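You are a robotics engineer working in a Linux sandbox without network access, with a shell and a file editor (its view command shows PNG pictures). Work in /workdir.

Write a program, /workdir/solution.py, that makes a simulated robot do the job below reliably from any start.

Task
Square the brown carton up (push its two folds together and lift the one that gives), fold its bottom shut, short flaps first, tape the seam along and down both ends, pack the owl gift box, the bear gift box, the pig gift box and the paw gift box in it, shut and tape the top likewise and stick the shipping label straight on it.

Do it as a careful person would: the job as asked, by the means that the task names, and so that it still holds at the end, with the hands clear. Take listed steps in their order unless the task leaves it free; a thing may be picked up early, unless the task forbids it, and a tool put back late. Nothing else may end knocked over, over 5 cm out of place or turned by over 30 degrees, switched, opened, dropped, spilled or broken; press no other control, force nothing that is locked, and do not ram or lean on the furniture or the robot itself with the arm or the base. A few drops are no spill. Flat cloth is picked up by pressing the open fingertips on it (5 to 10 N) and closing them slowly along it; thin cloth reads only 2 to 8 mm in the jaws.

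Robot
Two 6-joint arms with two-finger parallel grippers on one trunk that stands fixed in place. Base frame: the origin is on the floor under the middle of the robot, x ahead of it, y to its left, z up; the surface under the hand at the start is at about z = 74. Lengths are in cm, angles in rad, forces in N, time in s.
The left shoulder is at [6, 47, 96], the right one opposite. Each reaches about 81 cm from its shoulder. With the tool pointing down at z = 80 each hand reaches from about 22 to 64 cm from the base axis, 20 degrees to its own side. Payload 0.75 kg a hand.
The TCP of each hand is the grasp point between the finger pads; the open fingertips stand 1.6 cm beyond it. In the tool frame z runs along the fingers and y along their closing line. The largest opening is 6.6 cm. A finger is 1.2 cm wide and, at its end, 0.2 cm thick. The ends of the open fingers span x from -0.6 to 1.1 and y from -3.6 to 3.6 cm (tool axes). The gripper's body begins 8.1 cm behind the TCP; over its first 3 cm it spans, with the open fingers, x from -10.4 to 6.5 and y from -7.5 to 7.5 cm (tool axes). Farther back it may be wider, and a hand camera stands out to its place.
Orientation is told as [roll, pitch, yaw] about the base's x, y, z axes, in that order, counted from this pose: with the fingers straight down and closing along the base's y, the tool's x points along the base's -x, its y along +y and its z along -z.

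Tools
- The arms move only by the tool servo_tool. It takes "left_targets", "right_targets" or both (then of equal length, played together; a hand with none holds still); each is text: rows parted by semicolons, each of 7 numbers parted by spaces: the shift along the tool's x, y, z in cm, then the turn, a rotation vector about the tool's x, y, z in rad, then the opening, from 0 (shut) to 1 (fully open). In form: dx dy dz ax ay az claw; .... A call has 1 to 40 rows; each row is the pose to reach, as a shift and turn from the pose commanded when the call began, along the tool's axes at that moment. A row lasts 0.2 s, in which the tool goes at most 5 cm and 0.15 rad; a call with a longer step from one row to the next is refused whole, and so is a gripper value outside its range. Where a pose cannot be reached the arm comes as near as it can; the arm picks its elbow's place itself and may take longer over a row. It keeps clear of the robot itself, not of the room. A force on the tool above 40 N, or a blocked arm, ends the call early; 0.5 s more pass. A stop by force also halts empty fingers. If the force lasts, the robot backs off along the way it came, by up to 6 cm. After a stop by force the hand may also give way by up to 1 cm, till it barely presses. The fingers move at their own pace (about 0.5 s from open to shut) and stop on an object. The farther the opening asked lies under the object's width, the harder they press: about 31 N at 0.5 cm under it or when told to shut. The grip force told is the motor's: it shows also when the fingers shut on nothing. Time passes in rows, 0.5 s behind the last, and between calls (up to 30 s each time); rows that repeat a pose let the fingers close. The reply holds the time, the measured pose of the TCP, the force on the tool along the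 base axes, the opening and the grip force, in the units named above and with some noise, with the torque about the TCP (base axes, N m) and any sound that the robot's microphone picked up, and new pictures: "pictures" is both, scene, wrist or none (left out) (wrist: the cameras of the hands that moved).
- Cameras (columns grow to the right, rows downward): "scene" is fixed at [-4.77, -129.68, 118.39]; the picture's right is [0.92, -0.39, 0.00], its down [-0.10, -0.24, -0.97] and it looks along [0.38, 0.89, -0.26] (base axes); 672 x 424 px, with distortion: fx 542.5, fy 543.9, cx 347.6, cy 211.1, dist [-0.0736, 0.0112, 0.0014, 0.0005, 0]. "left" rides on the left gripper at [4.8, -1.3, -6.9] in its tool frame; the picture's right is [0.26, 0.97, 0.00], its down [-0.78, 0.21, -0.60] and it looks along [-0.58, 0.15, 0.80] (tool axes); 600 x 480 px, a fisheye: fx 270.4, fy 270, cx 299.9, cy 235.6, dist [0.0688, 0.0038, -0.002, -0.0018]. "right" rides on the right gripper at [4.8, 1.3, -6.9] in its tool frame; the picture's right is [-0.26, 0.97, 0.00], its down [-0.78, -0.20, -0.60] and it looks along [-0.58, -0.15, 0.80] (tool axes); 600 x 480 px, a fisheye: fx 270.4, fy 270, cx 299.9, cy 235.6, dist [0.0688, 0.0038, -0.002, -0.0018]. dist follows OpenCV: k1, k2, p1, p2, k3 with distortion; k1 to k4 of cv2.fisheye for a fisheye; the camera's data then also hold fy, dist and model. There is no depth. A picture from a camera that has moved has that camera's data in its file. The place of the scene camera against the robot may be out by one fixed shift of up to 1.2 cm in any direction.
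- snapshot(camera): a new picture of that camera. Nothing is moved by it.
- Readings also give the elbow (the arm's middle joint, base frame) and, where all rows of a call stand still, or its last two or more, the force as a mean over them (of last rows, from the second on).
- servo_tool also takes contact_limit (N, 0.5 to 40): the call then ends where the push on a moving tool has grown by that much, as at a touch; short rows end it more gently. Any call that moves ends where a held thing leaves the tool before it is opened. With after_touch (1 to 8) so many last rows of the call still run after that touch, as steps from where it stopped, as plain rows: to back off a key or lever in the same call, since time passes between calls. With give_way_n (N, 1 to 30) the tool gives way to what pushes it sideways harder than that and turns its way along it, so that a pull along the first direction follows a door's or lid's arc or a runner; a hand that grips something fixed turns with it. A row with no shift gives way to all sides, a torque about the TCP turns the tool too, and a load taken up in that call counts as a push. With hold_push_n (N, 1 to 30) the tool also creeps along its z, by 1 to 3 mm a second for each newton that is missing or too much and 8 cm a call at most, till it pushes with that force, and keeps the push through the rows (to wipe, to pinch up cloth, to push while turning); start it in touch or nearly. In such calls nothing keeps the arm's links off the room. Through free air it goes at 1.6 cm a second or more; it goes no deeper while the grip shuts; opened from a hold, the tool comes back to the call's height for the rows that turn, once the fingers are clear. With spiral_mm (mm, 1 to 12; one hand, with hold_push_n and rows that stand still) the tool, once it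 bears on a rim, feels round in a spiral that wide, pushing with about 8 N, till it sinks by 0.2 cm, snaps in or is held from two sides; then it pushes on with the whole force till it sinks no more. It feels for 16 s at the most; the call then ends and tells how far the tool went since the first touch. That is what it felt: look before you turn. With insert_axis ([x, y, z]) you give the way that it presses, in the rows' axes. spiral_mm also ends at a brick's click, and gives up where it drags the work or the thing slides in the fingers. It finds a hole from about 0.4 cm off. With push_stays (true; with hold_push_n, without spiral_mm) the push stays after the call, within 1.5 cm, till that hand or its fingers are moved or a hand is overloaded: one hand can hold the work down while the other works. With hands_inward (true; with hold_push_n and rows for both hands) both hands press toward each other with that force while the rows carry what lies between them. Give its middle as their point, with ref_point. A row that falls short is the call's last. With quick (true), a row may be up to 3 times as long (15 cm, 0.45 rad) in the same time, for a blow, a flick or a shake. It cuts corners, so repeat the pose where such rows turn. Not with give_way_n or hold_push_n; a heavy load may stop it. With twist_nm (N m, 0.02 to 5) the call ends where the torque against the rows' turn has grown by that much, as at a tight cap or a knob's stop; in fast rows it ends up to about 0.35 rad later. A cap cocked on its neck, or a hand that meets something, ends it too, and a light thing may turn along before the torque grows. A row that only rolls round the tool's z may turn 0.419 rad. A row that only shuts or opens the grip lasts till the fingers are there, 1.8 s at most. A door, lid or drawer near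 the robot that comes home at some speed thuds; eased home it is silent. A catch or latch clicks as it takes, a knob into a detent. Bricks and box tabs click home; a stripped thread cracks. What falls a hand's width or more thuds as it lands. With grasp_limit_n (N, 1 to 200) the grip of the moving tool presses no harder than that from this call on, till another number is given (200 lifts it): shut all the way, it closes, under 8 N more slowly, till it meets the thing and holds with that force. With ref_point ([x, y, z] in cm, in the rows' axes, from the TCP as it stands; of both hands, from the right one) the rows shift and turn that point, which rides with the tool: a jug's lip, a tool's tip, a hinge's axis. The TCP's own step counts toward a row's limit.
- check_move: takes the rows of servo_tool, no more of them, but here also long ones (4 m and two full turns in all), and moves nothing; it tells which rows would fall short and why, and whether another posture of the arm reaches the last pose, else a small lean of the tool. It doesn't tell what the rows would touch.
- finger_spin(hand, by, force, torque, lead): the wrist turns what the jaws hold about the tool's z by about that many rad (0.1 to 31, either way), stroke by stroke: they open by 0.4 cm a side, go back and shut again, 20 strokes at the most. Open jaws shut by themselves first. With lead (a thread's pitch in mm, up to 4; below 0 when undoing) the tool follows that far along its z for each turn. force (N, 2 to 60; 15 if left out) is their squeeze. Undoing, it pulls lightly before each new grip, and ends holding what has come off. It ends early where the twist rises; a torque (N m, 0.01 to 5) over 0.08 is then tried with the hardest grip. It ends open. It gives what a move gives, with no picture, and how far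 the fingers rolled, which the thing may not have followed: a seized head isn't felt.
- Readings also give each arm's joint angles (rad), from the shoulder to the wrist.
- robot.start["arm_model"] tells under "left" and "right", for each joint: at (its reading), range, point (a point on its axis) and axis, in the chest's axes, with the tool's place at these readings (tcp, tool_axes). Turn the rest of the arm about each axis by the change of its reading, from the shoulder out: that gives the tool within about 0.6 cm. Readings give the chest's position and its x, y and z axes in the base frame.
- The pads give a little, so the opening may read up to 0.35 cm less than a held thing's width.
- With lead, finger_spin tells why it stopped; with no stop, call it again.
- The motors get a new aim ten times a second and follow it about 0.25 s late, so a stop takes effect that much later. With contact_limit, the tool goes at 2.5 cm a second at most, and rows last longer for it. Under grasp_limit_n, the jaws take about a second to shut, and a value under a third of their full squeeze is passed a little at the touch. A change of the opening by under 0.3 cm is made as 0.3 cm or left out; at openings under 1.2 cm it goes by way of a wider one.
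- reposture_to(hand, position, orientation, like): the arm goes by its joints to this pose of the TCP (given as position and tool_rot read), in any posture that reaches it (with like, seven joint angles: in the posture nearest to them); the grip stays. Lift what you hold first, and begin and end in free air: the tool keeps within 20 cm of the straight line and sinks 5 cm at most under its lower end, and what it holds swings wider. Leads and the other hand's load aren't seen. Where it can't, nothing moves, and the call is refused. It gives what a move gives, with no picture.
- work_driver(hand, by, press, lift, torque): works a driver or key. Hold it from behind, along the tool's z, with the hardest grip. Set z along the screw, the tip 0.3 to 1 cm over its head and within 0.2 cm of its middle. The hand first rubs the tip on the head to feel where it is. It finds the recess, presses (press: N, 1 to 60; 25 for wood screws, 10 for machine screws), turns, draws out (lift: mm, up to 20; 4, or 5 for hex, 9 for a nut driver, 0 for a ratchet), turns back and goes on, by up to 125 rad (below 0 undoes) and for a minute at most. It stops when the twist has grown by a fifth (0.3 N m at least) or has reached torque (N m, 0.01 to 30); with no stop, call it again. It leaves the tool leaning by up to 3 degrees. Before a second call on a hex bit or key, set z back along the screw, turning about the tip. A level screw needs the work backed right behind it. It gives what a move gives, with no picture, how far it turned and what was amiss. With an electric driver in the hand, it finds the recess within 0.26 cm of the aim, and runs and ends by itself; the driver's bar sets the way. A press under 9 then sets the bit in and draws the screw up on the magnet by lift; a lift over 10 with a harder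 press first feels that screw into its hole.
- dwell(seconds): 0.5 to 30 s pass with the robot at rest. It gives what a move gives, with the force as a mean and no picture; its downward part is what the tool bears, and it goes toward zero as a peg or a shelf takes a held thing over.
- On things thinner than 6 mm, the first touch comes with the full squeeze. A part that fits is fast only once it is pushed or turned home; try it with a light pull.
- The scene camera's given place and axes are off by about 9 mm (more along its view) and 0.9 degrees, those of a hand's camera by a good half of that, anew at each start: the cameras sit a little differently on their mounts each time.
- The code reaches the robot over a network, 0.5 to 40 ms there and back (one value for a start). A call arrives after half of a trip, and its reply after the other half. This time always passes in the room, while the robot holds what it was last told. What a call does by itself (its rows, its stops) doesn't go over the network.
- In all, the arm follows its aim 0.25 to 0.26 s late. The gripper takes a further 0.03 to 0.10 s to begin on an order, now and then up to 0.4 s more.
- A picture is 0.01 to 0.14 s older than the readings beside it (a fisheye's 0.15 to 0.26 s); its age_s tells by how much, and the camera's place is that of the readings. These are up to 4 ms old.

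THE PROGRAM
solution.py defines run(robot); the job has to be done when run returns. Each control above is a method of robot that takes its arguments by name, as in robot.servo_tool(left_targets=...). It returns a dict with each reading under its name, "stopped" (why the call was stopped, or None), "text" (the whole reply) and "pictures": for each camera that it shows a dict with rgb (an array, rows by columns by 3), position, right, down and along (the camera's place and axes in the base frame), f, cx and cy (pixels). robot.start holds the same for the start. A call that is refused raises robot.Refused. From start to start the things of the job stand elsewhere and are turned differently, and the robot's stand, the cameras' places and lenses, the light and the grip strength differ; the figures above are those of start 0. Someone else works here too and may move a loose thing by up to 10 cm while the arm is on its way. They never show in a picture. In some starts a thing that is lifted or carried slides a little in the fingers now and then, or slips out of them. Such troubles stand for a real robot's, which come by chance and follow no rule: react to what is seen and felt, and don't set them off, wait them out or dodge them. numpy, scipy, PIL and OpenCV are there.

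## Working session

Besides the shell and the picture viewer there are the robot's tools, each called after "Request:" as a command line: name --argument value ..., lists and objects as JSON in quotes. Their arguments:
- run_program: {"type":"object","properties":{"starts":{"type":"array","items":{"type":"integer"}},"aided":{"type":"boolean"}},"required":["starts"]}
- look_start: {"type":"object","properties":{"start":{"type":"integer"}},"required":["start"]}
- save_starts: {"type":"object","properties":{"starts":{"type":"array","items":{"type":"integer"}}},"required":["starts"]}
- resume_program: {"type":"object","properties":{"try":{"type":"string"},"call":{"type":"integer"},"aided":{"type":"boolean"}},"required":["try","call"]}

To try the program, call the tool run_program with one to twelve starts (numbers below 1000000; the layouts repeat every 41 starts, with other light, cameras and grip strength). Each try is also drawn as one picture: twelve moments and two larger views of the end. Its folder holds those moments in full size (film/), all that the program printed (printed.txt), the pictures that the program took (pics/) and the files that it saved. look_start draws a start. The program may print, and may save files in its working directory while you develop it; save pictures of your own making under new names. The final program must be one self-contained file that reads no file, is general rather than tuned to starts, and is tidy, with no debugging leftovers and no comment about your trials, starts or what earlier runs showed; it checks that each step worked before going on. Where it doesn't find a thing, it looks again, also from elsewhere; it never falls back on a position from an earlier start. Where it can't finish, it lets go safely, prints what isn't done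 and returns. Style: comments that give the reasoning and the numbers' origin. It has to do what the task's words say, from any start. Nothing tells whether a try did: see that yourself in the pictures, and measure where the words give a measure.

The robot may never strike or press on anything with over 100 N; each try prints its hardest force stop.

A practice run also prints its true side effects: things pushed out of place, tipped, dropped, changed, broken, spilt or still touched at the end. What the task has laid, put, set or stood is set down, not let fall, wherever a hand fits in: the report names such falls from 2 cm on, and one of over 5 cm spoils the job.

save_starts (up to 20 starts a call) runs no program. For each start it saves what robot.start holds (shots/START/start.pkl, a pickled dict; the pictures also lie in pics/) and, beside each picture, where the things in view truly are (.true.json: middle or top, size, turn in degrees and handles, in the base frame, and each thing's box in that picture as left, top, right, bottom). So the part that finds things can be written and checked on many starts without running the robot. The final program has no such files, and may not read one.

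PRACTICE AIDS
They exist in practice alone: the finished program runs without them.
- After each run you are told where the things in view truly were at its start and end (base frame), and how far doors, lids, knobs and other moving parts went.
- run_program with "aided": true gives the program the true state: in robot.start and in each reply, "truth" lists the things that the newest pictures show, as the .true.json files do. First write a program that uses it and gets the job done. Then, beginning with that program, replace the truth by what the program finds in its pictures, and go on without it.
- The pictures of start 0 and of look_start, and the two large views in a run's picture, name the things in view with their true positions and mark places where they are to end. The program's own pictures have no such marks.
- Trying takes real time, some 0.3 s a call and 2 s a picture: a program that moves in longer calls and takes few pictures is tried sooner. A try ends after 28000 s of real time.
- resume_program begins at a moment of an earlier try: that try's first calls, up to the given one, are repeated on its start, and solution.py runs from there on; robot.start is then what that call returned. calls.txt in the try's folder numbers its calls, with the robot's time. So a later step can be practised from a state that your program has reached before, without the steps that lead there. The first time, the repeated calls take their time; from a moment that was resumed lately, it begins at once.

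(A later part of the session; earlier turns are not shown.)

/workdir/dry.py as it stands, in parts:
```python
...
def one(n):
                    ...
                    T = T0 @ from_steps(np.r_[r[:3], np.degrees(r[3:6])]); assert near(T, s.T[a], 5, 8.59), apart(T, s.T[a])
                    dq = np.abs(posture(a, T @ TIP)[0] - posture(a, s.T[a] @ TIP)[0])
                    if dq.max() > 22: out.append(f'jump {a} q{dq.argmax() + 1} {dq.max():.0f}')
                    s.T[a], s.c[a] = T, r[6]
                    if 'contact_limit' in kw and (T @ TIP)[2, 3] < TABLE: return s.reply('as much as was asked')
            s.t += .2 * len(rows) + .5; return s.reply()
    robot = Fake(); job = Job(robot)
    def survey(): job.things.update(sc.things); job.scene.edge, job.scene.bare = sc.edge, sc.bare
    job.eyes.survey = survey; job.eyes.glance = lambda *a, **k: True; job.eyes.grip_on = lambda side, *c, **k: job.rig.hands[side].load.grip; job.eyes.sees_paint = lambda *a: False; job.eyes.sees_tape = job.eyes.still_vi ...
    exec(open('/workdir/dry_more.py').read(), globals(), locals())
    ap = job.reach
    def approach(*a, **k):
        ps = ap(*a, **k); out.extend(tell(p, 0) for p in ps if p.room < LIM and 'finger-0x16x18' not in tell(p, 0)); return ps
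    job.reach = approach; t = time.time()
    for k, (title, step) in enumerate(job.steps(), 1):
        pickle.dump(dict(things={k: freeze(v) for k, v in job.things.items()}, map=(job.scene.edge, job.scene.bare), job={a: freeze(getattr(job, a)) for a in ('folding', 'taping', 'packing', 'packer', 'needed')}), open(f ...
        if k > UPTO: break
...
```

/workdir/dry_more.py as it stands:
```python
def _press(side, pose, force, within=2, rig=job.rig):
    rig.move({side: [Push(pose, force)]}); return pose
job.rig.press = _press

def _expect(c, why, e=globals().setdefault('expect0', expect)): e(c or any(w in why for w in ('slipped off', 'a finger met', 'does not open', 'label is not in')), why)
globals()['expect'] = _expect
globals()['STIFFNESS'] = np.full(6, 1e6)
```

Request:
run_program --starts '[213,214,215,216,217,218,219,220]'

```text
start 213: the program ran to its end; ended at 1550 s after 695 calls; force stops 0; side effects: none; picture: runs/128_start213/film.png
truly, at the start (base frame, cm): owl gift box middle [41.6, 24.2, 76.1], turned 133.0 degrees; brown carton inside top [39.9, -10.4, 82.3], turned -95.0 degrees; bear gift box middle [30.2, 13.1, 75.6], turned 39.0 degrees; pig gift box middle [41.3, 10.2, 75.7], turned -43.0 degrees; paw gift box middle [26.9, 3.4, 75.4], turned 172.0 degrees; shipping label middle [54.5, 17.5, 81.5], turned -101.0 degrees; brown carton back bottom flap middle [33.9, -25.9, 75.1], turned to 0.0 degrees (shut 90.0, open 0.0); brown carton front bottom flap middle [35.2, -10.0, 74.2], turned to 0.0 degrees (shut 90.0, open 0.0); brown carton left bottom flap middle [35.9, -7.0, 74.8], turned to 0.0 degrees (shut 90.0, open 0.0); brown carton right bottom flap middle [34.0, -29.0, 74.5], turned to -0.0 degrees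 (shut 90.0, open 0.0); brown carton back wall middle [43.0, -26.7, 75.1], turned to 178.0 degrees (shut 90.0, open 0.0); brown carton left wall middle [44.6, -7.8, 74.8], turned to 2.0 degrees (shut 90.0, open 0.0); brown carton right wall middle [42.7, -29.7, 74.5], turned to 2.0 degrees (shut 90.0, open 0.0); brown carton back top flap middle [52.1, -27.5, 75.1], turned to 0.0 degrees (shut 90.0, open 0.0); brown carton left top flap middle [53.3, -8.5, 74.8], turned to 0.0 degrees (shut 90.0, open 0.0); brown carton front top flap middle [53.4, -11.5, 74.2], turned to 0.0 degrees (shut 90.0, open 0.0)
truly, at the end (base frame, cm): brown carton middle [37.4, -17.7, 79.2], turned 134.0 degrees; shipping label middle [40.4, -14.2, 84.5], turned -136.0 degrees; brown carton front top flap middle [40.3, -14.8, 84.3], turned to 90.4 degrees (shut 90.0, open 0.0); picket fence middle [39.5, 52.5, 75.9], turned -90.0 degrees; brown carton left top flap middle [47.9, -16.9, 83.5], turned to 96.0 degrees (shut 90.0, open 0.0); picket fence middle [47.0, 51.0, 75.9], turned -90.0 degrees; red tape gun middle [44.5, -55.6, 76.9], turned 3.0 degrees; brown carton left wall middle [50.8, -19.7, 79.2], turned to 87.7 degrees (shut 90.0, open 0.0); brown carton right top flap middle [38.1, -6.5, 83.4], turned to 97.8 degrees (shut 90.0, open 0.0); brown carton back top flap middle [45.7, -8.6, 84.3], turned to 90.4 degrees (shut 90.0, open 0.0); cottage roof middle [51.0, 65.5, 78.3], turned -90.0 degrees; brown carton right wall middle [35.2, -3.7, 79.2], turned to 87.7 degrees (shut 90.0, open 0.0)
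truly, parts that move: brown carton back bottom flap turns from 90 (shut) to 0 (open) degrees: 0 at the start, -33.7 to 90.4 on the way, 90.1 at the end; brown carton front bottom flap turns from 90 (shut) to 0 (open) degrees: 0 at the start, -42.1 to 90.4 on the way, 90 at the end; brown carton left bottom flap turns from 90 (shut) to 0 (open) degrees: 0 at the start, 0 to 152.2 on the way, 89.7 at the end; brown carton right bottom flap turns from 90 (shut) to 0 (open) degrees: -0 at the start, -0 to 151.9 on the way, 89.7 at the end; brown carton back wall turns from 90 (shut) to 0 (open) degrees: 178 at the start, 45 to 178 on the way, 92.3 at the end; brown carton left wall turns from 90 (shut) to 0 (open) degrees: 2 at the start, 2 to 135 on the way, 87.7 at the end; brown carton right wall turns from 90 (shut) to 0 (open) degrees: 2 at the start, 2 to 135 on the way, 87.7 at the end; brown carton back top flap turns from 90 (shut) to 0 (open) degrees: 0 at the start, -80.8 to 90.5 on the way, 90.4 at the end
Done.

start 214: the program ran to its end; ended at 2466 s after 1004 calls; force stops 1, the hardest at 42 N; side effects: none; picture: runs/128_start214/film.png
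truly, at the start (base frame, cm): brown carton middle [50.0, -22.9, 74.2], turned -98.0 degrees; owl gift box middle [31.7, -5.3, 76.1], turned -3.0 degrees; brown carton inside top [45.6, -22.3, 82.3], turned -98.0 degrees; bear gift box middle [29.0, 9.8, 75.6], turned -96.0 degrees; pig gift box middle [43.8, -4.9, 75.7], turned -158.0 degrees; paw gift box middle [45.1, 11.2, 75.4], turned 50.0 degrees; shipping label middle [55.0, 1.4, 81.5], turned -97.0 degrees; brown carton back bottom flap middle [38.8, -37.5, 75.1], turned to 0.0 degrees (shut 90.0, open 0.0); brown carton front bottom flap middle [40.9, -21.7, 74.2], turned to 0.0 degrees (shut 90.0, open 0.0); brown carton left bottom flap middle [41.7, -18.7, 74.8], turned to 0.0 degrees (shut 90.0, open 0.0); brown carton right bottom flap middle [38.8, -40.5, 74.5], turned to -0.0 degrees (shut 90.0, open 0.0); brown carton back wall middle [47.9, -38.7, 75.1], turned to 178.0 degrees (shut 90.0, open 0.0); label feeder middle [57.6, 1.0, 77.7], turned -97.0 degrees; brown carton left wall middle [50.4, -19.9, 74.8], turned to 2.0 degrees (shut 90.0, open 0.0); brown carton back top flap middle [56.9, -39.9, 75.1], turned to 0.0 degrees (shut 90.0, open 0.0); brown carton front top flap middle [59.0, -24.1, 74.2], turned to 0.0 degrees (shut 90.0, open 0.0)
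truly, at the end (base frame, cm): brown carton middle [31.6, -16.6, 79.2], turned 144.0 degrees; shipping label middle [38.8, -7.3, 84.5], turned -128.0 degrees; little owl middle [31.5, 41.0, 75.9], turned -90.0 degrees; picket fence middle [39.5, 42.5, 75.9], turned -90.0 degrees; brown carton front top flap middle [34.0, -13.4, 84.3], turned to 90.4 degrees (shut 90.0, open 0.0); picket fence middle [47.0, 41.0, 75.9], turned -90.0 degrees; brown carton left wall middle [45.7, -16.8, 79.2], turned to 92.0 degrees (shut 90.0, open 0.0); cottage roof middle [51.0, 55.5, 78.3], turned -90.0 degrees; brown carton back top flap middle [39.3, -7.0, 84.3], turned to 90.4 degrees (shut 90.0, open 0.0); brown carton right top flap middle [30.8, -6.1, 83.5], turned to 96.1 degrees (shut 90.0, open 0.0)
truly, parts that move: brown carton back bottom flap turns from 90 (shut) to 0 (open) degrees: 0 at the start, -35.1 to 90.4 on the way, 90 at the end; brown carton front bottom flap turns from 90 (shut) to 0 (open) degrees: 0 at the start, -36.5 to 90.4 on the way, 90 at the end; brown carton left bottom flap turns from 90 (shut) to 0 (open) degrees: 0 at the start, -6.6 to 151.3 on the way, 89.7 at the end; brown carton right bottom flap turns from 90 (shut) to 0 (open) degrees: -0 at the start, -22.8 to 151.7 on the way, 89.7 at the end; brown carton back wall turns from 90 (shut) to 0 (open) degrees: 178 at the start, 45 to 178 on the way, 88 at the end; brown carton left wall turns from 90 (shut) to 0 (open) degrees: 2 at the start, 2 to 135 on the way, 92 at the end; brown carton back top flap turns from 90 (shut) to 0 (open) degrees: 0 at the start, -77.6 to 90.5 on the way, 90.4 at the end; brown carton front top flap turns from 90 (shut) to 0 (open) degrees: 0 at the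 start, -77.8 to 90.5 on the way, 90.4 at the end
Could not square the carton up: the fingertips slipped over the fold
Could not square the carton up: the carton does not open
Could not tape the bottom: right hand out of reach, approached as far as the arm can
Could not tape the bottom: there is no room for the hands at the carton
Could not tape the bottom: there is no room for the hands at the carton
Could not tape the bottom: right hand out of reach, approached as far as the arm can
Could not tape the top: stopped in row 4 (right hand): the held thing left the tool; the commanded pose is now the measured one
Done.

start 215: the program ran to its end; ended at 1200 s after 633 calls; force stops 0; side effects: none; picture: runs/128_start215/film.png
truly, at the start (base frame, cm): brown carton middle [41.5, -13.0, 74.2], turned -90.0 degrees; owl gift box middle [29.3, 5.0, 76.1], turned 2.0 degrees; brown carton inside top [37.0, -13.0, 82.3], turned -90.0 degrees; bear gift box middle [32.2, 15.9, 75.6], turned 68.0 degrees; pig gift box middle [30.9, 27.3, 75.7], turned 110.0 degrees; paw gift box middle [41.6, 4.5, 75.4], turned -83.0 degrees; shipping label middle [53.5, 11.5, 81.5], turned -90.0 degrees; brown carton back bottom flap middle [32.4, -29.0, 75.1], turned to 0.0 degrees (shut 90.0, open 0.0); brown carton back wall middle [41.5, -29.0, 75.1], turned to 178.0 degrees (shut 90.0, open 0.0); brown carton front bottom flap middle [32.4, -13.0, 74.2], turned to 0.0 degrees (shut 90.0, open 0.0); brown carton left bottom flap middle [32.8, -10.0, 74.8], turned to 0.0 degrees (shut 90.0, open 0.0); brown carton left wall middle [41.5, -10.0, 74.8], turned to 2.0 degrees (shut 90.0, open 0.0); brown carton right bottom flap middle [32.7, -32.0, 74.5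], turned to -0.0 degrees (shut 90.0, open 0.0); brown carton right wall middle [41.5, -32.0, 74.5], turned to 2.0 degrees (shut 90.0, open 0.0); brown carton back top flap middle [50.6, -29.0, 75.1], turned to 0.0 degrees (shut 90.0, open 0.0); brown carton front top flap middle [50.6, -13.0, 74.2], turned to 0.0 degrees (shut 90.0, open 0.0)
truly, at the end (base frame, cm): owl gift box middle [47.1, 29.9, 76.1], turned 19.0 degrees; brown carton inside top [31.7, 4.2, 82.3], turned -123.0 degrees; bear gift box middle [42.3, 39.7, 75.6], turned -41.0 degrees; pig gift box middle [30.9, 27.3, 75.7], turned 110.0 degrees; paw gift box middle [60.1, 37.6, 75.4], turned -90.0 degrees; shipping label middle [53.5, 11.5, 81.5], turned -90.0 degrees; little owl middle [31.5, 51.0, 75.9], turned -90.0 degrees; picket fence middle [39.5, 52.5, 75.9], turned -90.0 degrees; brown carton right top flap middle [32.5, -18.9, 75.1], turned to 0.5 degrees (shut 90.0, open 0.0); picket fence middle [47.0, 51.0, 75.9], turned -90.0 degrees; brown carton back top flap middle [34.5, -16.5, 76.3], turned to -0.0 degrees (shut 90.0, open 0.0); red tape gun middle [44.4, -56.1, 76.9], turned 10.0 degrees; brown carton right wall middle [25.2, -14.1, 75.0], turned to 6.2 degrees (shut 90.0, open 0.0); brown carton back wall middle [26.8, -11.5, 76.3], turned to 173.8 degrees (shut 90.0, open 0.0); brown carton left bottom flap middle [29.8, 9.1, 75.5], turned to -0.8 degrees (shut 90.0, open 0.0); cottage roof middle [51.0, 65.5, 78.3], turned -90.0 degrees
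truly, parts that move: brown carton back bottom flap turns from 90 (shut) to 0 (open) degrees: 0 at the start, -0.3 to 0.2 on the way, -0.3 at the end; brown carton back wall turns from 90 (shut) to 0 (open) degrees: 178 at the start, 97.3 to 178 on the way, 173.8 at the end; brown carton front bottom flap turns from 90 (shut) to 0 (open) degrees: 0 at the start, 0 to 1.9 on the way, 0.8 at the end; brown carton left bottom flap turns from 90 (shut) to 0 (open) degrees: 0 at the start, -1.3 to 0 on the way, -0.8 at the end; brown carton left wall turns from 90 (shut) to 0 (open) degrees: 2 at the start, 2 to 82.8 on the way, 6.2 at the end; brown carton right bottom flap turns from 90 (shut) to 0 (open) degrees: -0 at the start, -0 to 1.4 on the way, 0.7 at the end; brown carton right wall turns from 90 (shut) to 0 (open) degrees: 2 at the start, 2 to 82.8 on the way, 6.2 at the end; brown carton back top flap turns from 90 (shut) to 0 (open) degrees: 0 at the start, 0 to 0.1 on the way, -0 at the end
Could not square the carton up: the carton is not found
Could not square the carton up: there is no room for the hands at the carton
Could not square the carton up: the carton is not found
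Could not square the carton up: the carton is not found
Could not square the carton up: the carton is not found
Could not square the carton up: the carton is not found
Not done: square the carton up; stand it up; fold the short bottom flaps; fold the long bottom flaps; tape the bottom; turn it over; open its top; pack the owl gift box; pack the pig gift box; pack the paw gift box; pack the bear gift box; fold the short top flaps; fold the long top flaps; tape the top; take the label; lay the label on; press the label down; put the gun back

start 216: the program ran to its end; ended at 1725 s after 774 calls; force stops 0; side effects: none; picture: runs/128_start216/film.png
truly, at the start (base frame, cm): brown carton middle [38.7, -21.6, 74.2], turned -66.0 degrees; owl gift box middle [39.7, 21.0, 76.1], turned -83.0 degrees; brown carton inside top [34.7, -23.5, 82.3], turned -66.0 degrees; bear gift box middle [30.7, 12.0, 75.6], turned -129.0 degrees; pig gift box middle [34.7, 31.2, 75.7], turned -66.0 degrees; paw gift box middle [34.1, 1.0, 75.4], turned -74.0 degrees; shipping label middle [43.2, 4.0, 81.5], turned -84.0 degrees; brown carton left wall middle [37.5, -18.9, 74.8], turned to 2.0 degrees (shut 90.0, open 0.0); brown carton left bottom flap middle [29.5, -22.5, 74.8], turned to 0.0 degrees (shut 90.0, open 0.0); brown carton front bottom flap middle [30.4, -25.4, 74.2], turned to 0.0 degrees (shut 90.0, open 0.0); brown carton left top flap middle [45.5, -15.3, 74.8], turned to 0.0 degrees (shut 90.0, open 0.0); brown carton front top flap middle [47.1, -17.9, 74.2], turned to 0.0 degrees (shut 90.0, open 0.0); brown carton back wall middle [45.3, -36.2, 75.1], turned to 178.0 degrees (shut 90.0, open 0.0); brown carton back bottom flap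 middle [36.9, -40.0, 75.1], turned to 0.0 degrees (shut 90.0, open 0.0); brown carton right wall middle [46.5, -39.0, 74.5], turned to 2.0 degrees (shut 90.0, open 0.0); brown carton right bottom flap middle [38.5, -42.6, 74.5], turned to -0.0 degrees (shut 90.0, open 0.0)
truly, at the end (base frame, cm): brown carton middle [29.2, -16.2, 79.2], turned 142.0 degrees; shipping label middle [37.0, -7.0, 84.5], turned -128.0 degrees; little owl middle [31.5, 51.0, 75.9], turned -90.0 degrees; brown carton front top flap middle [31.8, -13.0, 84.3], turned to 90.4 degrees (shut 90.0, open 0.0); brown carton left top flap middle [40.2, -14.3, 83.6], turned to 94.9 degrees (shut 90.0, open 0.0); picket fence middle [39.5, 52.5, 75.9], turned -90.0 degrees; brown carton left wall middle [43.3, -16.9, 79.2], turned to 91.8 degrees (shut 90.0, open 0.0); picket fence middle [47.0, 51.0, 75.9], turned -90.0 degrees; brown carton back top flap middle [37.3, -6.9, 84.3], turned to 90.4 degrees (shut 90.0, open 0.0); brown carton right top flap middle [28.8, -5.6, 83.5], turned to 96.3 degrees (shut 90.0, open 0.0); red tape gun middle [52.5, -57.1, 76.9], turned 1.0 degrees
truly, parts that move: brown carton left wall turns from 90 (shut) to 0 (open) degrees: 2 at the start, 2 to 135 on the way, 91.8 at the end; brown carton left bottom flap turns from 90 (shut) to 0 (open) degrees: 0 at the start, 0 to 150.9 on the way, 89.7 at the end; brown carton front bottom flap turns from 90 (shut) to 0 (open) degrees: 0 at the start, -36.8 to 90.4 on the way, 90 at the end; brown carton left top flap turns from 90 (shut) to 0 (open) degrees: 0 at the start, -39.2 to 155.6 on the way, 94.9 at the end; brown carton front top flap turns from 90 (shut) to 0 (open) degrees: 0 at the start, -78.1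 to 90.6 on the way, 90.4 at the end; brown carton back wall turns from 90 (shut) to 0 (open) degrees: 178 at the start, 45 to 178 on the way, 88.2 at the end; brown carton back bottom flap turns from 90 (shut) to 0 (open) degrees: 0 at the start, -34.7 to 90.4 on the way, 90 at the end; brown carton right wall turns from 90 (shut) to 0 (open) degrees: 2 at the start, 2 to 135 on the way, 91.8 at the end
Could not turn it over: there is no room for the hands at the carton
Could not pack the paw gift box: the paw is not where it seemed to be
Done.

start 217: the program ran to its end; ended at 1650 s after 750 calls; force stops 0; side effects: none; picture: runs/128_start217/film.png
truly, at the start (base frame, cm): brown carton middle [46.0, -26.6, 74.2], turned -87.0 degrees; owl gift box middle [38.2, 13.8, 76.1], turned -116.0 degrees; brown carton inside top [41.6, -26.9, 82.3], turned -87.0 degrees; bear gift box middle [27.1, 4.7, 75.6], turned 105.0 degrees; pig gift box middle [44.4, -7.4, 75.7], turned 113.0 degrees; paw gift box middle [27.5, -18.2, 75.4], turned 1.0 degrees; shipping label middle [53.9, -4.3, 81.5], turned -91.0 degrees; brown carton back bottom flap middle [37.8, -43.1, 75.1], turned to 0.0 degrees (shut 90.0, open 0.0); brown carton back wall middle [46.9, -42.6, 75.1], turned to 178.0 degrees (shut 90.0, open 0.0); brown carton right bottom flap middle [38.3, -46.1, 74.5], turned to -0.0 degrees (shut 90.0, open 0.0); brown carton right wall middle [47.1, -45.6, 74.5], turned to 2.0 degrees (shut 90.0, open 0.0); brown carton back top flap middle [56.0, -42.1, 75.1], turned to 0.0 degrees (shut 90.0, open 0.0); brown carton right top flap middle [55.8, -45.1, 74.5], turned to -0.0 degrees (shut 90.0, open 0.0); brown carton front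 bottom flap middle [36.9, -27.1, 74.2], turned to 0.0 degrees (shut 90.0, open 0.0); brown carton left bottom flap middle [37.1, -24.1, 74.8], turned to 0.0 degrees (shut 90.0, open 0.0); red tape gun middle [46.8, -64.6, 76.9], turned 33.0 degrees
truly, at the end (base frame, cm): brown carton middle [30.5, -19.4, 79.2], turned 135.0 degrees; brown carton inside top [36.2, -13.7, 74.8], turned 135.0 degrees; shipping label middle [39.1, -11.1, 84.5], turned -133.0 degrees; brown carton front top flap middle [33.3, -16.6, 84.3], turned to 90.4 degrees (shut 90.0, open 0.0); little owl middle [26.5, 36.0, 75.9], turned -90.0 degrees; picket fence middle [34.5, 37.5, 75.9], turned -90.0 degrees; brown carton left top flap middle [41.5, -18.8, 83.5], turned to 95.9 degrees (shut 90.0, open 0.0); picket fence middle [42.0, 36.0, 75.9], turned -90.0 degrees; cottage roof middle [46.0, 50.5, 78.3], turned -90.0 degrees; brown carton left wall middle [44.3, -21.7, 79.2], turned to 91.4 degrees (shut 90.0, open 0.0); brown carton back top flap middle [39.5, -11.0, 84.3], turned to 90.5 degrees (shut 90.0, open 0.0); brown carton right top flap middle [31.3, -8.8, 83.5], turned to 96.0 degrees (shut 90.0, open 0.0); brown carton right wall middle [28.5, -5.9, 79.2], turned to 91.4 degrees (shut 90.0, open 0.0); brown carton back wall middle [42.3, -8.2, 79.2], turned to 88.6 degrees (shut 90.0, open 0.0); red tape gun middle [47.7, -63.9, 76.9], turned 31.0 degrees
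truly, parts that move: brown carton back bottom flap turns from 90 (shut) to 0 (open) degrees: 0 at the start, -33.2 to 90.5 on the way, 90 at the end; brown carton back wall turns from 90 (shut) to 0 (open) degrees: 178 at the start, 45 to 178 on the way, 88.6 at the end; brown carton right bottom flap turns from 90 (shut) to 0 (open) degrees: -0 at the start, -0 to 151.6 on the way, 89.8 at the end; brown carton right wall turns from 90 (shut) to 0 (open) degrees: 2 at the start, 2 to 135 on the way, 91.4 at the end; brown carton back top flap turns from 90 (shut) to 0 (open) degrees: 0 at the start, -77.2 to 90.5 on the way, 90.5 at the end; brown carton right top flap turns from 90 (shut) to 0 (open) degrees: -0 at the start, -38.3 to 157.4 on the way, 96 at the end; brown carton front bottom flap turns from 90 (shut) to 0 (open) degrees: 0 at the start, -46.5 to 90.4 on the way, 90 at the end; brown carton left bottom flap turns from 90 (shut) to 0 (open) degrees: 0 at the start, 0 to 152.7 on the way, 89.8 at the end
Could not make room: stopped in row 8 (left hand): the held thing left the tool; the commanded pose is now the measured one
Done.

start 218: the program ran to its end; ended at 1536 s after 684 calls; force stops 0; side effects: none; picture: runs/128_start218/film.png
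truly, at the start (base frame, cm): brown carton middle [36.3, -23.8, 74.2], turned -82.0 degrees; owl gift box middle [43.2, 9.7, 76.1], turned 14.0 degrees; brown carton inside top [31.9, -24.4, 82.3], turned -82.0 degrees; bear gift box middle [42.0, 22.0, 75.6], turned 56.0 degrees; pig gift box middle [45.0, -3.2, 75.7], turned -63.0 degrees; paw gift box middle [32.4, 5.5, 75.4], turned -32.0 degrees; shipping label middle [56.0, 1.1, 81.5], turned -83.0 degrees; brown carton left wall middle [35.9, -20.8, 74.8], turned to 2.0 degrees (shut 90.0, open 0.0); brown carton left bottom flap middle [27.2, -22.0, 74.8], turned to 0.0 degrees (shut 90.0, open 0.0); brown carton front bottom flap middle [27.3, -25.1, 74.2], turned to 0.0 degrees (shut 90.0, open 0.0); label feeder middle [58.6, 1.4, 77.7], turned -83.0 degrees; brown carton left top flap middle [44.6, -19.6, 74.8], turned to 0.0 degrees (shut 90.0, open 0.0); brown carton front top flap middle [45.4, -22.5, 74.2], turned to 0.0 degrees (shut 90.0, open 0.0); brown carton back wall middle [38.6, -39.6, 75.1], turned to 178.0 degrees (shut 90.0, open 0.0); brown carton back bottom flap middle [29.5, -40.9, 75.1], turned to 0.0 degrees (shut 90.0, open 0.0); brown carton back top flap middle [47.6, -38.4, 75.1], turned to 0.0 degrees (shut 90.0, open 0.0)
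truly, at the end (base frame, cm): brown carton middle [31.0, -15.8, 79.2], turned 143.0 degrees; shipping label middle [38.1, -6.7, 84.5], turned -128.0 degrees; little owl middle [31.5, 46.0, 75.9], turned -90.0 degrees; picket fence middle [39.5, 47.5, 75.9], turned -90.0 degrees; brown carton front top flap middle [33.5, -12.5, 84.3], turned to 90.3 degrees (shut 90.0, open 0.0); brown carton left top flap middle [42.0, -13.6, 83.6], turned to 94.8 degrees (shut 90.0, open 0.0); picket fence middle [47.0, 46.0, 75.9], turned -90.0 degrees; brown carton left wall middle [45.1, -16.1, 79.2], turned to 92.1 degrees (shut 90.0, open 0.0); brown carton back top flap middle [38.9, -6.3, 84.3], turned to 90.4 degrees (shut 90.0, open 0.0); brown carton right top flap middle [30.4, -5.2, 83.5], turned to 95.2 degrees (shut 90.0, open 0.0); cottage roof middle [51.0, 60.5, 78.3], turned -90.0 degrees; red tape gun middle [47.9, -63.1, 76.9], turned -15.0 degrees
truly, parts that move: brown carton left wall turns from 90 (shut) to 0 (open) degrees: 2 at the start, 2 to 135 on the way, 92.1 at the end; brown carton left bottom flap turns from 90 (shut) to 0 (open) degrees: 0 at the start, 0 to 149.5 on the way, 89.7 at the end; brown carton front bottom flap turns from 90 (shut) to 0 (open) degrees: 0 at the start, -42.9 to 90.4 on the way, 90.1 at the end; brown carton left top flap turns from 90 (shut) to 0 (open) degrees: 0 at the start, -44.6 to 155.4 on the way, 94.8 at the end; brown carton front top flap turns from 90 (shut) to 0 (open) degrees: 0 at the start, -76 to 90.4 on the way, 90.3 at the end; brown carton back wall turns from 90 (shut) to 0 (open) degrees: 178 at the start, 45 to 178 on the way, 87.9 at the end; brown carton back bottom flap turns from 90 (shut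) to 0 (open) degrees: 0 at the start, -34.9 to 90.4 on the way, 90 at the end; brown carton back top flap turns from 90 (shut) to 0 (open) degrees: 0 at the start, -76.8 to 90.4 on the way, 90.4 at the end
Done.

start 219: the program ran to its end; ended at 1565 s after 708 calls; force stops 0; side effects: none; picture: runs/128_start219/film.png
truly, at the start (base frame, cm): owl gift box middle [42.4, 16.2, 76.1], turned -176.0 degrees; brown carton inside top [37.0, -18.0, 82.3], turned -90.0 degrees; bear gift box middle [30.8, -2.0, 75.6], turned -24.0 degrees; pig gift box middle [40.9, 6.4, 75.7], turned 92.0 degrees; paw gift box middle [45.2, -1.5, 75.4], turned 167.0 degrees; shipping label middle [53.5, 6.5, 81.5], turned -90.0 degrees; brown carton back wall middle [41.5, -34.0, 75.1], turned to 178.0 degrees (shut 90.0, open 0.0); brown carton back top flap middle [50.6, -34.0, 75.1], turned to 0.0 degrees (shut 90.0, open 0.0); brown carton right wall middle [41.5, -37.0, 74.5], turned to 2.0 degrees (shut 90.0, open 0.0); brown carton right top flap middle [50.2, -37.0, 74.5], turned to -0.0 degrees (shut 90.0, open 0.0); brown carton back bottom flap middle [32.4, -34.0, 75.1], turned to 0.0 degrees (shut 90.0, open 0.0); brown carton right bottom flap middle [32.8, -37.0, 74.5], turned to -0.0 degrees (shut 90.0, open 0.0); brown carton front top flap middle [50.6, -18.0, 74.2], turned to 0.0 degrees (shut 90.0, open 0.0); brown carton left wall middle [41.5, -15.0, 74.8], turned to 2.0 degrees (shut 90.0, open 0.0); brown carton left top flap middle [50.2, -15.0, 74.8], turned to 0.0 degrees (shut 90.0, open 0.0); brown carton front bottom flap middle [32.4, -18.0, 74.2], turned to 0.0 degrees (shut 90.0, open 0.0)
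truly, at the end (base frame, cm): brown carton middle [31.9, -16.9, 79.2], turned 144.0 degrees; shipping label middle [38.9, -7.7, 84.5], turned -127.0 degrees; little owl middle [31.5, 46.0, 75.9], turned -90.0 degrees; brown carton front top flap middle [34.3, -13.6, 84.3], turned to 90.7 degrees (shut 90.0, open 0.0); picket fence middle [39.5, 47.5, 75.9], turned -90.0 degrees; brown carton left top flap middle [42.5, -14.5, 83.3], turned to 98.3 degrees (shut 90.0, open 0.0); picket fence middle [47.0, 46.0, 75.9], turned -90.0 degrees; brown carton left wall middle [45.8, -16.9, 79.2], turned to 90.0 degrees (shut 90.0, open 0.0); brown carton back top flap middle [39.2, -7.0, 84.2], turned to 90.8 degrees (shut 90.0, open 0.0); brown carton right top flap middle [31.0, -6.1, 83.3], turned to 98.1 degrees (shut 90.0, open 0.0); cottage roof middle [51.0, 60.5, 78.3], turned -90.0 degrees; red tape gun middle [46.0, -61.3, 76.9], turned 9.0 degrees; brown carton right wall middle [27.7, -3.7, 79.2], turned to 90.0 degrees (shut 90.0, open 0.0)
truly, parts that move: brown carton back wall turns from 90 (shut) to 0 (open) degrees: 178 at the start, 45 to 178 on the way, 90 at the end; brown carton back top flap turns from 90 (shut) to 0 (open) degrees: 0 at the start, -80.6 to 90.8 on the way, 90.8 at the end; brown carton right wall turns from 90 (shut) to 0 (open) degrees: 2 at the start, 2 to 135 on the way, 90 at the end; brown carton right top flap turns from 90 (shut) to 0 (open) degrees: -0 at the start, -42 to 159.4 on the way, 98.1 at the end; brown carton back bottom flap turns from 90 (shut) to 0 (open) degrees: 0 at the start, -35.3 to 90.4 on the way, 90.1 at the end; brown carton right bottom flap turns from 90 (shut) to 0 (open) degrees: -0 at the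 start, -0 to 150 on the way, 89.8 at the end; brown carton front top flap turns from 90 (shut) to 0 (open) degrees: 0 at the start, -78 to 90.8 on the way, 90.7 at the end; brown carton left wall turns from 90 (shut) to 0 (open) degrees: 2 at the start, 2 to 135 on the way, 90 at the end
Could not put the gun back: stopped in row 6 (right hand): the held thing left the tool; the commanded pose is now the measured one
Done.

start 220: the program ran to its end; ended at 1533 s after 686 calls; force stops 0; side effects: none; picture: runs/128_start220/film.png
truly, at the start (base frame, cm): brown carton middle [46.5, -13.0, 74.2], turned -90.0 degrees; owl gift box middle [47.3, 23.8, 76.1], turned 1.0 degrees; brown carton inside top [42.0, -13.0, 82.3], turned -90.0 degrees; bear gift box middle [35.6, 27.5, 75.6], turned -23.0 degrees; pig gift box middle [50.2, 6.4, 75.7], turned -76.0 degrees; paw gift box middle [35.2, 7.8, 75.4], turned 81.0 degrees; shipping label middle [58.5, 11.5, 81.5], turned -90.0 degrees; brown carton left bottom flap middle [37.8, -10.0, 74.8], turned to 0.0 degrees (shut 90.0, open 0.0); brown carton front bottom flap middle [37.4, -13.0, 74.2], turned to 0.0 degrees (shut 90.0, open 0.0); brown carton left wall middle [46.5, -10.0, 74.8], turned to 2.0 degrees (shut 90.0, open 0.0); brown carton back bottom flap middle [37.4, -29.0, 75.1], turned to 0.0 degrees (shut 90.0, open 0.0); brown carton right bottom flap middle [37.8, -32.0, 74.5], turned to -0.0 degrees (shut 90.0, open 0.0); brown carton back wall middle [46.5, -29.0, 75.1], turned to 178.0 degrees (shut 90.0, open 0.0); brown carton left top flap middle [55.2, -10.0, 74.8], turned to 0.0 degrees (shut 90.0, open 0.0); brown carton right wall middle [46.5, -32.0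, 74.5], turned to 2.0 degrees (shut 90.0, open 0.0); brown carton front top flap middle [55.6, -13.0, 74.2], turned to 0.0 degrees (shut 90.0, open 0.0)
truly, at the end (base frame, cm): brown carton middle [31.8, -16.0, 79.2], turned 142.0 degrees; shipping label middle [39.2, -6.5, 84.5], turned -129.0 degrees; brown carton front top flap middle [34.3, -12.8, 84.3], turned to 90.4 degrees (shut 90.0, open 0.0); little owl middle [36.5, 51.0, 75.9], turned -90.0 degrees; brown carton left top flap middle [42.7, -13.9, 83.4], turned to 96.8 degrees (shut 90.0, open 0.0); picket fence middle [44.5, 52.5, 75.9], turned -90.0 degrees; brown carton left wall middle [45.8, -16.5, 79.2], turned to 91.5 degrees (shut 90.0, open 0.0); brown carton back top flap middle [39.6, -6.5, 84.3], turned to 90.5 degrees (shut 90.0, open 0.0); brown carton right top flap middle [31.2, -5.4, 83.5], turned to 96.2 degrees (shut 90.0, open 0.0); picket fence middle [52.0, 51.0, 75.9], turned -90.0 degrees; red tape gun middle [50.9, -56.5, 76.9], turned 13.0 degrees
truly, parts that move: brown carton left bottom flap turns from 90 (shut) to 0 (open) degrees: 0 at the start, 0 to 149.9 on the way, 89.7 at the end; brown carton front bottom flap turns from 90 (shut) to 0 (open) degrees: 0 at the start, -45.3 to 90.4 on the way, 90 at the end; brown carton left wall turns from 90 (shut) to 0 (open) degrees: 2 at the start, 2 to 135 on the way, 91.5 at the end; brown carton back bottom flap turns from 90 (shut) to 0 (open) degrees: 0 at the start, -33.6 to 90.4 on the way, 90.1 at the end; brown carton right bottom flap turns from 90 (shut) to 0 (open) degrees: -0 at the start, -0 to 150.4 on the way, 89.8 at the end; brown carton back wall turns from 90 (shut) to 0 (open) degrees: 178 at the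 start, 45 to 178 on the way, 88.5 at the end; brown carton left top flap turns from 90 (shut) to 0 (open) degrees: 0 at the start, -46.7 to 156.8 on the way, 96.8 at the end; brown carton right wall turns from 90 (shut) to 0 (open) degrees: 2 at the start, 2 to 135 on the way, 91.5 at the end
Done.
```

View /workdir/runs/128_start215/film.png

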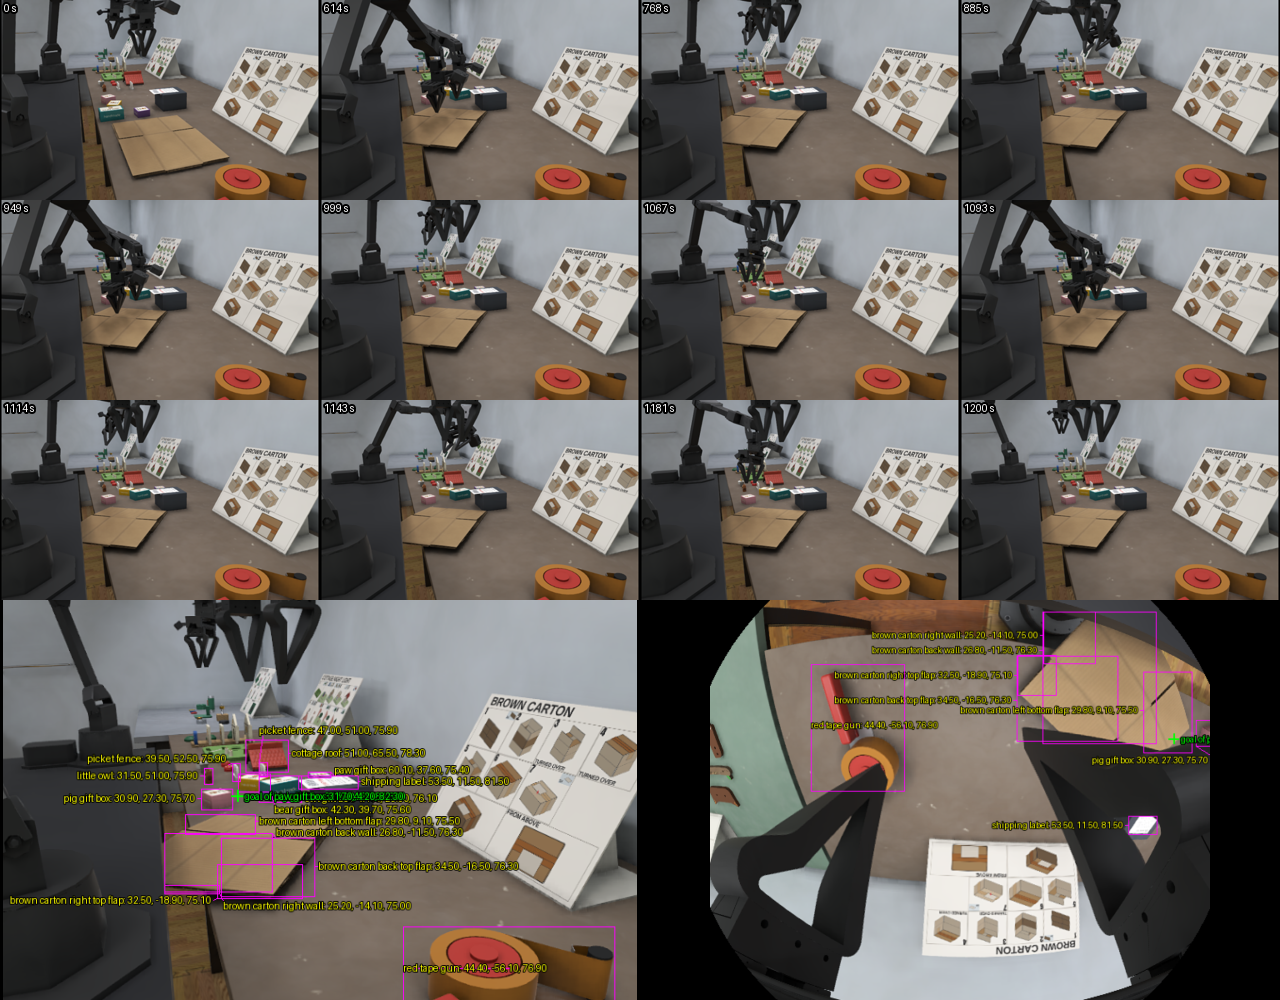

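```bash
cd /workdir; sed -i 's/job.eyes.sees_paint = lambda \*a: False;/job.eyes.sees_paint = job.eyes.roller_aside = lambda *a: 0;/' dry.py; cat d2.py; cat tmp/v3.py; head -3 runs/128_start215/calls.txt | cut -c1-300; ls runs/128_start215 runs/128_start215/pics | head -20
```

```text
import pickle, glob, json, sys, os, time
from PIL import Image
for _f in sorted(glob.glob('/workdir/p/[1-8]*.py')): exec(compile(open(_f).read(), _f, 'exec'))
np.set_printoptions(suppress=True, linewidth=200, precision=2)
def rdir(n=None):
    return sorted(glob.glob('/workdir/runs/*'))[-1] if n is None else glob.glob('/workdir/runs/%03d_start%s' % (n if isinstance(n, tuple) else (int(n), '*')))[0]
def picture(f):
    d = json.load(open(f[:-4] + '.json')); d['rgb'] = np.array(Image.open(f).convert('RGB')); return d
def load(f): return View(f[:-4].split('_')[-1], picture(f))
def shot(n):
    T = {}
    for f in glob.glob(f'/workdir/shots/{n}/pics/*.true.json'):
        for t in json.load(open(f))['things']: T[t['name']] = t
    return pickle.load(open(f'/workdir/shots/{n}/start.pkl', 'rb')), T
def sheet(ims, cols=3, w=600, names=None, out='/workdir/tmp/a.png'):
    o = []
    for k, im in enumerate(ims):
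        name = str(names[k]) if names else ''
        if isinstance(im, str):
            name = name or os.path.basename(im)[:-4]
            f = im; im = np.array(Image.open(im).convert('RGB'))
            if f.endswith('left.png') or f.endswith('right.png'): im = im[::-1, ::-1]
        if im.ndim == 2: im = np.dstack([np.uint8(np.clip(im * 255., 0, 255))] * 3)
        im = cv2.resize(np.ascontiguousarray(im), (w, int(im.shape[0] * w / im.shape[1])), interpolation=cv2.INTER_AREA if w < im.shape[1] else cv2.INTER_CUBIC)
        cv2.putText(im, name, (4, 14), 0, 0.45, (255, 255, 0), 1, cv2.LINE_AA)
        o.append(im)
    rows = [o[i:i + cols] for i in range(0, len(o), cols)]
    hs = [max(i.shape[0] for i in r) for r in rows]
    W = np.zeros((sum(hs), w * min(cols, len(o)), 3), np.uint8); y = 0
    for r, h in zip(rows, hs):
        for k, im in enumerate(r): W[y:y + im.shape[0], k * w:(k + 1) * w] = im
        y += h
    Image.fromarray(W).save(out)
exec(open('/workdir/truth.py').read())
def start_views(S):
    arms = np.vstack([Hand(s, S).bulk() for s in SIDES])
    return [View(c, S['pictures'][c], arms) for c in ('left', 'right', 'scene')]
def start_scene(n):
    f = f'/workdir/tmp/scene{n}.pkl'
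    S, T = shot(n); sc = Scene()
    for k in (*GIFT_SIZES, 'feeder', 'flat'): sc.things[k.replace('flat', 'carton')] = true_thing(T, k)
    if os.path.exists(f):
        G, sc.edge, sc.bare = pickle.load(open(f, 'rb')); sc.things['gun'] = Gun(G); return S, sc
    V = start_views(S); v = V[2]
    # register the scene camera by the true boxes' pixels, then find the gun by its red parts
    red = np.float32((v.colour[..., 0] > .65) & (v.colour[..., 1] > -.35))
    o = options(x=np.arange(20, 62, .7), y=np.arange(-80, -32, .7), a=np.arange(-30, 46, 3))
    P = np.vstack([lattice(np.linspace(-5.7, 6, 9), (-.9, .9), (-1.3, 1.5)), Gun.HUB + place(rz(np.arange(0, 360, 15)) @ at(3.3, 0, 2.8))])
    G = (at(o.x, o.y, 76.9) @ rz(o.a))[:, 0]
    s = np.concatenate([v.sample(cv2.GaussianBlur(red, (0, 0), 1.5), v.project(apply(g, P))).mean(1) for g in np.array_split(G, 8)])
    sc.things['gun'] = Gun(G[s.argmax()])
    map_table(sc, V)
    pickle.dump((G[s.argmax()], sc.edge, sc.bare), open(f, 'wb'))
    return S, sc
def draw(sc, extra=(), dots=None, k=2):
    im = np.dstack([np.where(sc.bare > 0, 255, 170)] * 3).astype(np.uint8)
    im[MAP_X[:, None] < np.polyval(sc.edge, MAP_Y)] = (200, 220, 255)
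    im = cv2.resize(im[::-1, ::-1].copy(), None, fx=k / 2, fy=k / 2, interpolation=cv2.INTER_NEAREST)
    px = lambda P: np.int32(np.c_[(MAP_Y[-1] - P[:, 1]), (MAP_X[-1] - P[:, 0])] * k)
    if dots is not None:
        for p in px(dots): cv2.circle(im, tuple(map(int, p)), 0, (255, 120, 255))
    for col, bl in [((0, 0, 0), sc.blocks())] + [(c, t.blocks()) for c, t in zip([(255, 0, 0), (0, 160, 0), (0, 0, 255), (200, 120, 0)], extra)]:
        for b in bl: cv2.polylines(im, [cv2.convexHull(px(apply(b.pose, lattice(*[(-h, h) for h in b.half]))))], True, col, 1)
    return im
def overlay(v, pose, dashes, blocks=(), col=(0, 255, 0), k=1, im=None):
    im = cv2.resize(v.rgb, None, fx=k, fy=k, interpolation=cv2.INTER_CUBIC) if im is None else im
    d = dashes[~hidden(place(pose), dashes.mean(1), blocks)]
    for a, b in (v.project(d, pose) + .5) * k - .5:
        cv2.line(im, tuple(np.int32(16 * a).tolist()), tuple(np.int32(16 * (a + .5 * (b - a))).tolist()), col, 1, cv2.LINE_AA, 4)
    return im
def pmap(f, xs):
    from multiprocessing import Pool
    with Pool(2) as p: return p.map(f, xs)
def old_log(r):
    """yields (n, reply, truth so far) of an experiment run"""
    T = {}
    for e in pickle.load(open(rdir(r) + '/log.pkl', 'rb')):
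        t = e['reply'].get('truth') or []
        now = {x['name']: x for x in (t['things'] if isinstance(t, dict) else t)}
        T = {**T, **now}
        yield e['n'], e['reply'], T
def bare_bulk(reply): return np.vstack([Hand(s, reply).bulk() for s in SIDES])
import zlib
def log_of(r):
    d = rdir(r); L = pickle.load(open(d + '/log.pkl', 'rb'))
    if not os.path.exists(d + '/crc.pkl'):
        pickle.dump({zlib.crc32(np.array(Image.open(f).convert('RGB')).tobytes()): f for f in glob.glob(d + '/pics/*.png')}, open(d + '/crc.pkl', 'wb'))
    F = pickle.load(open(d + '/crc.pkl', 'rb'))
    for s in L['shots']: s['file'] = F.get(s['crc'])
    return L
def eyes_of(n):
    S, T = shot(n); rig = Rig(SimpleNamespace(start=S), Scene()); E = Eyes(rig); E.views = [E.view(c, S) for c in (LEFT, RIGHT, 'scene')]; E.find_casts(); return E, T
def err(th, tr):
    if tr is None: return vec(0, 0, 0)
    per = 90 if isinstance(th, Gift) and th.half[0] == th.half[1] else th.PERIOD
    return vec(*(place(th.pose) - place(tr.pose))[:2], wrap(yaw(th.pose) - yaw(tr.pose), per))
SHAPES = {'carton': Flat(at(z=TABLE)), 'gun': Gun(at(z=TABLE + Gun.HEIGHT)), 'feeder': Feeder(at(z=TABLE + Feeder.HEIGHT)), **{name: Gift(at(z=TABLE + size[2] / 2), size) for name, size in GIFT_SIZES.items()}}
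def show(v, *things, k=1, mask=None):
    im = cv2.resize(v.rgb if mask is None else np.uint8(v.rgb * (1 - .6 * mask[..., None]) + .6 * mask[..., None] * (255, 0, 255)), None, fx=k, fy=k, interpolation=cv2.INTER_CUBIC)
    for t, c in zip(things, [(0, 255, 0), (255, 0, 0), (0, 160, 255)] + [(255, 255, 0)] * 9):
        if t is not None: overlay(v, v.pose, apply(t.pose, t.outline), t.blocks(), c, k, im)
    return im
def thaw(x):
    if not isinstance(x, tuple): return x
    if x[0] == 'Gift': return Gift(x[1]['pose'], 2 * x[1]['half'])
    t = object.__new__(globals()[x[0]]); vars(t).update(x[1]); return t
def job_at(r, k):
    L = log_of(r); S = L['states'][k]; n = int(rdir(r).split('start')[-1]) % 41
    job = Job(SimpleNamespace(Refused=KeyError, start=shot(min(n, 39))[0])); job.things.update({k: thaw(v) for k, v in S['things'].items()}); job.scene.edge, job.scene.bare = S['map']; job.eyes.mounts, job.eyes.casts = S['eyes']
    for k, v in S['job'].items(): setattr(job, k, thaw(v))
    for s, h in job.rig.hands.items(): vars(h).update(S['hands'][s])
    return job, L
def surveyed(r):
    """Eyes of a run just before calibration"""
    L = log_of(r); C = L['states']['cal']; F = pickle.load(open(rdir(r) + '/crc.pkl', 'rb'))
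    E = object.__new__(Eyes); E.scene = Scene(); E.rig = Rig(SimpleNamespace(start=shot(0)[0]), E.scene); E.mounts = dict.fromkeys(MOUNT, np.zeros(6)); E.views = []
    for c, crc, reading, arms in C['views']:
        v = View(c, picture(F[crc]), arms); v.given, v.reading = v.pose, reading; E.views.append(v)
    E.scene.things.update({k: thaw(v) for k, v in C['things'].items()}); E.casts = C.get('casts') or L['states'][1]['eyes'][1]
    return E, C['T']
def look_at(r, k, L=None):
    """(eyes, views, before, after, true, look) of a logged look"""
    L = L or log_of(r); F = pickle.load(open(rdir(r) + '/crc.pkl', 'rb')); l = L['looks'][k]; V = []
    for c, crc, pose in l['views']: v = View(c, picture(F[crc]), l['arms']); v.pose = pose; V.append(v)
    E = object.__new__(Eyes); E.scene = SimpleNamespace(blocks=lambda *a: [Block(*b) for b in l['others']], things={l['name']: thaw(l['before'])}); E.casts = l['casts']
    E.rig = SimpleNamespace(random=np.random.default_rng(0), wait=lambda s: 0, hands={s: SimpleNamespace(now=l.get('tip')) for s in SIDES}); E.view = lambda c: [v for v in V if v.camera == c][0]
    return E, V, thaw(l['before']), thaw(l['after']), thaw(l['true']), l
def looks_sheet(r, ks, w=450, cols=4):
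    ims = []
    for k in ks:
        E, V, b, a, t, l = look_at(r, k); ims += [show(v, a, t)[::-1, ::-1] if v.camera in SIDES else show(v, a, t) for v in V]
    sheet(ims, cols, w)
def trace(r, t0, t1, side=RIGHT, F=np.eye(4), P=np.eye(4)):
    for rep, h in log_of(r)['calls']:
        if t0 <= rep['t'] <= t1:
            a, n, f = h[side]; R = F[:3, :3].T
            print(rep['t'], 'aim', place(inv(F) @ a @ P).round(1), 'miss', (R @ place((n - a) @ P)).round(1), '%.0f°' % apart(a, n)[1], 'F', (R @ f).round(), 'felt', -(R @ rep[side + '_wrist_force']).round(), rep.get('heard') or '')
def film(r, t):
    return min(glob.glob(rdir(r) + '/film/*'), key=lambda f: abs(float(f.split('_')[-1][:-5]) - t))
def legs(r, end='top', t0=0):
    last = None
    for s in log_of(r)['shots']:
        if s['reply']['t'] < t0: continue
        v = tuple(round(s['T'].get(f'brown carton {n} {end} flap', {'now': np.nan})['now'], 1) for n in ('left', 'right', 'front', 'back'))
        if v != last: print(int(s['reply']['t']), v, end='; ')
        last = v
    print()

def freeze(x): return (type(x).__name__, {k: v for k, v in vars(x).items() if k != 'parts'}) if isinstance(x, Thing) else x
def dry_at(n, k):
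    S = pickle.load(open(f'/workdir/tmp/dry{n}_{k}.pkl', 'rb')); job = Job(SimpleNamespace(Refused=KeyError, start=shot(n)[0]))
    job.things.update({k: thaw(v) for k, v in S['things'].items()}); job.scene.edge, job.scene.bare = S['map']
    for k, v in S['job'].items(): setattr(job, k, thaw(v))
    return job
def pics_of(r): return sorted(glob.glob(rdir(r) + '/pics/*.png'), key=lambda f: (int(os.path.basename(f).split('_')[0]), f))
def replay_survey(r, hook=None):
    """the survey of a final-build try, from its pictures alone"""
    S = shot(0)[0]; rig = Rig(SimpleNamespace(start=S), Scene()); E = Eyes(rig); fs = pics_of(r)
    mount = {s: inv(rig.hands[s].reading) @ View(s, S['pictures'][s]).pose for s in SIDES}
    def put(s, pose): h = rig.hands[s]; h.reading = pose; h.now = h.aim = truly(s, pose, h.faults)
    for s, f in zip(SIDES, fs): put(s, load(f).pose @ inv(mount[s]))
    fs = fs[3:]
    def snapshot(camera):
        f = next(f for f in fs if f.endswith(camera + '.png')); fs.remove(f)
        if camera in SIDES: put(camera, load(f).pose @ inv(mount[camera]))
        return {'pictures': {camera: picture(f)}}
    rig.robot.snapshot = snapshot; rig.wait = lambda s: 0; rig.travel = lambda *a: 0; rig.rest = lambda *ss: [put(s, REST[s]) for s in ss]
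    if hook: hook(E)
    E.survey(); return E

def eyes_after_survey(r):
    f = f'/workdir/tmp/eyes{r[0]}_{r[1]}.pkl'
    if not os.path.exists(f):
        E = replay_survey(r)
        pickle.dump((E.mounts, E.casts, {s: h.faults for s, h in E.rig.hands.items()}, {k: freeze(v) for k, v in E.scene.things.items()}, E.scene.edge, E.scene.bare), open(f, 'wb'))
    S = shot(0)[0]; rig = Rig(SimpleNamespace(start=S), Scene()); E = Eyes(rig)
    mount = {s: inv(rig.hands[s].reading) @ View(s, S['pictures'][s]).pose for s in SIDES}
    E.mounts, E.casts, faults, things, E.scene.edge, E.scene.bare = pickle.load(open(f, 'rb'))
    E.scene.things.update({k: thaw(v) for k, v in things.items()})
    for s in SIDES: rig.hands[s].faults = faults[s]
    rig.wait = lambda s: 0
    def put(s, pose): h = rig.hands[s]; h.reading = pose; h.now = h.aim = truly(s, pose, h.faults)
    def at_pics(*ns, claw=1.0):
        fs = [glob.glob(f'{rdir(r)}/pics/{n:03d}_*.png')[0] for n in ns]; F = {f[:-4].split('_')[-1]: f for f in fs}
        for s in SIDES: put(s, load(F[s]).pose @ inv(mount[s]) if s in F else REST[s]); rig.hands[s].claw = claw
        rig.robot.snapshot = lambda camera: {'pictures': {camera: picture(F[camera])}}
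        return list(F)
    E.at_pics = at_pics
    return E
def told(c): return f'{place(c.pose).round(1)} {yaw(c.pose):.0f} skew {c.skew:.1f} flaps {c.flaps.round()}'
import sys
exec(open('/workdir/d2.py').read())
fs = []
for a in sys.argv[3:]:
    r, s, ns = a.split(':')
    fs += [glob.glob(f'{rdir((int(r), int(s)))}/pics/{int(n):03d}_*.png')[0] for n in ns.split(',')]
sheet(fs, int(sys.argv[1]), int(sys.argv[2]))
1 0.1 s snapshot
2 0.2 s snapshot
3 0.3 s snapshot
runs/128_start215:
calls.txt
film
film.png
pics
printed.txt
solution.py

runs/128_start215/pics:
000_left.json
000_left.png
000_right.json
000_right.png
000_scene.json
000_scene.png
001_left.json
001_left.png
002_right.json
002_right.png
003_scene.json
```

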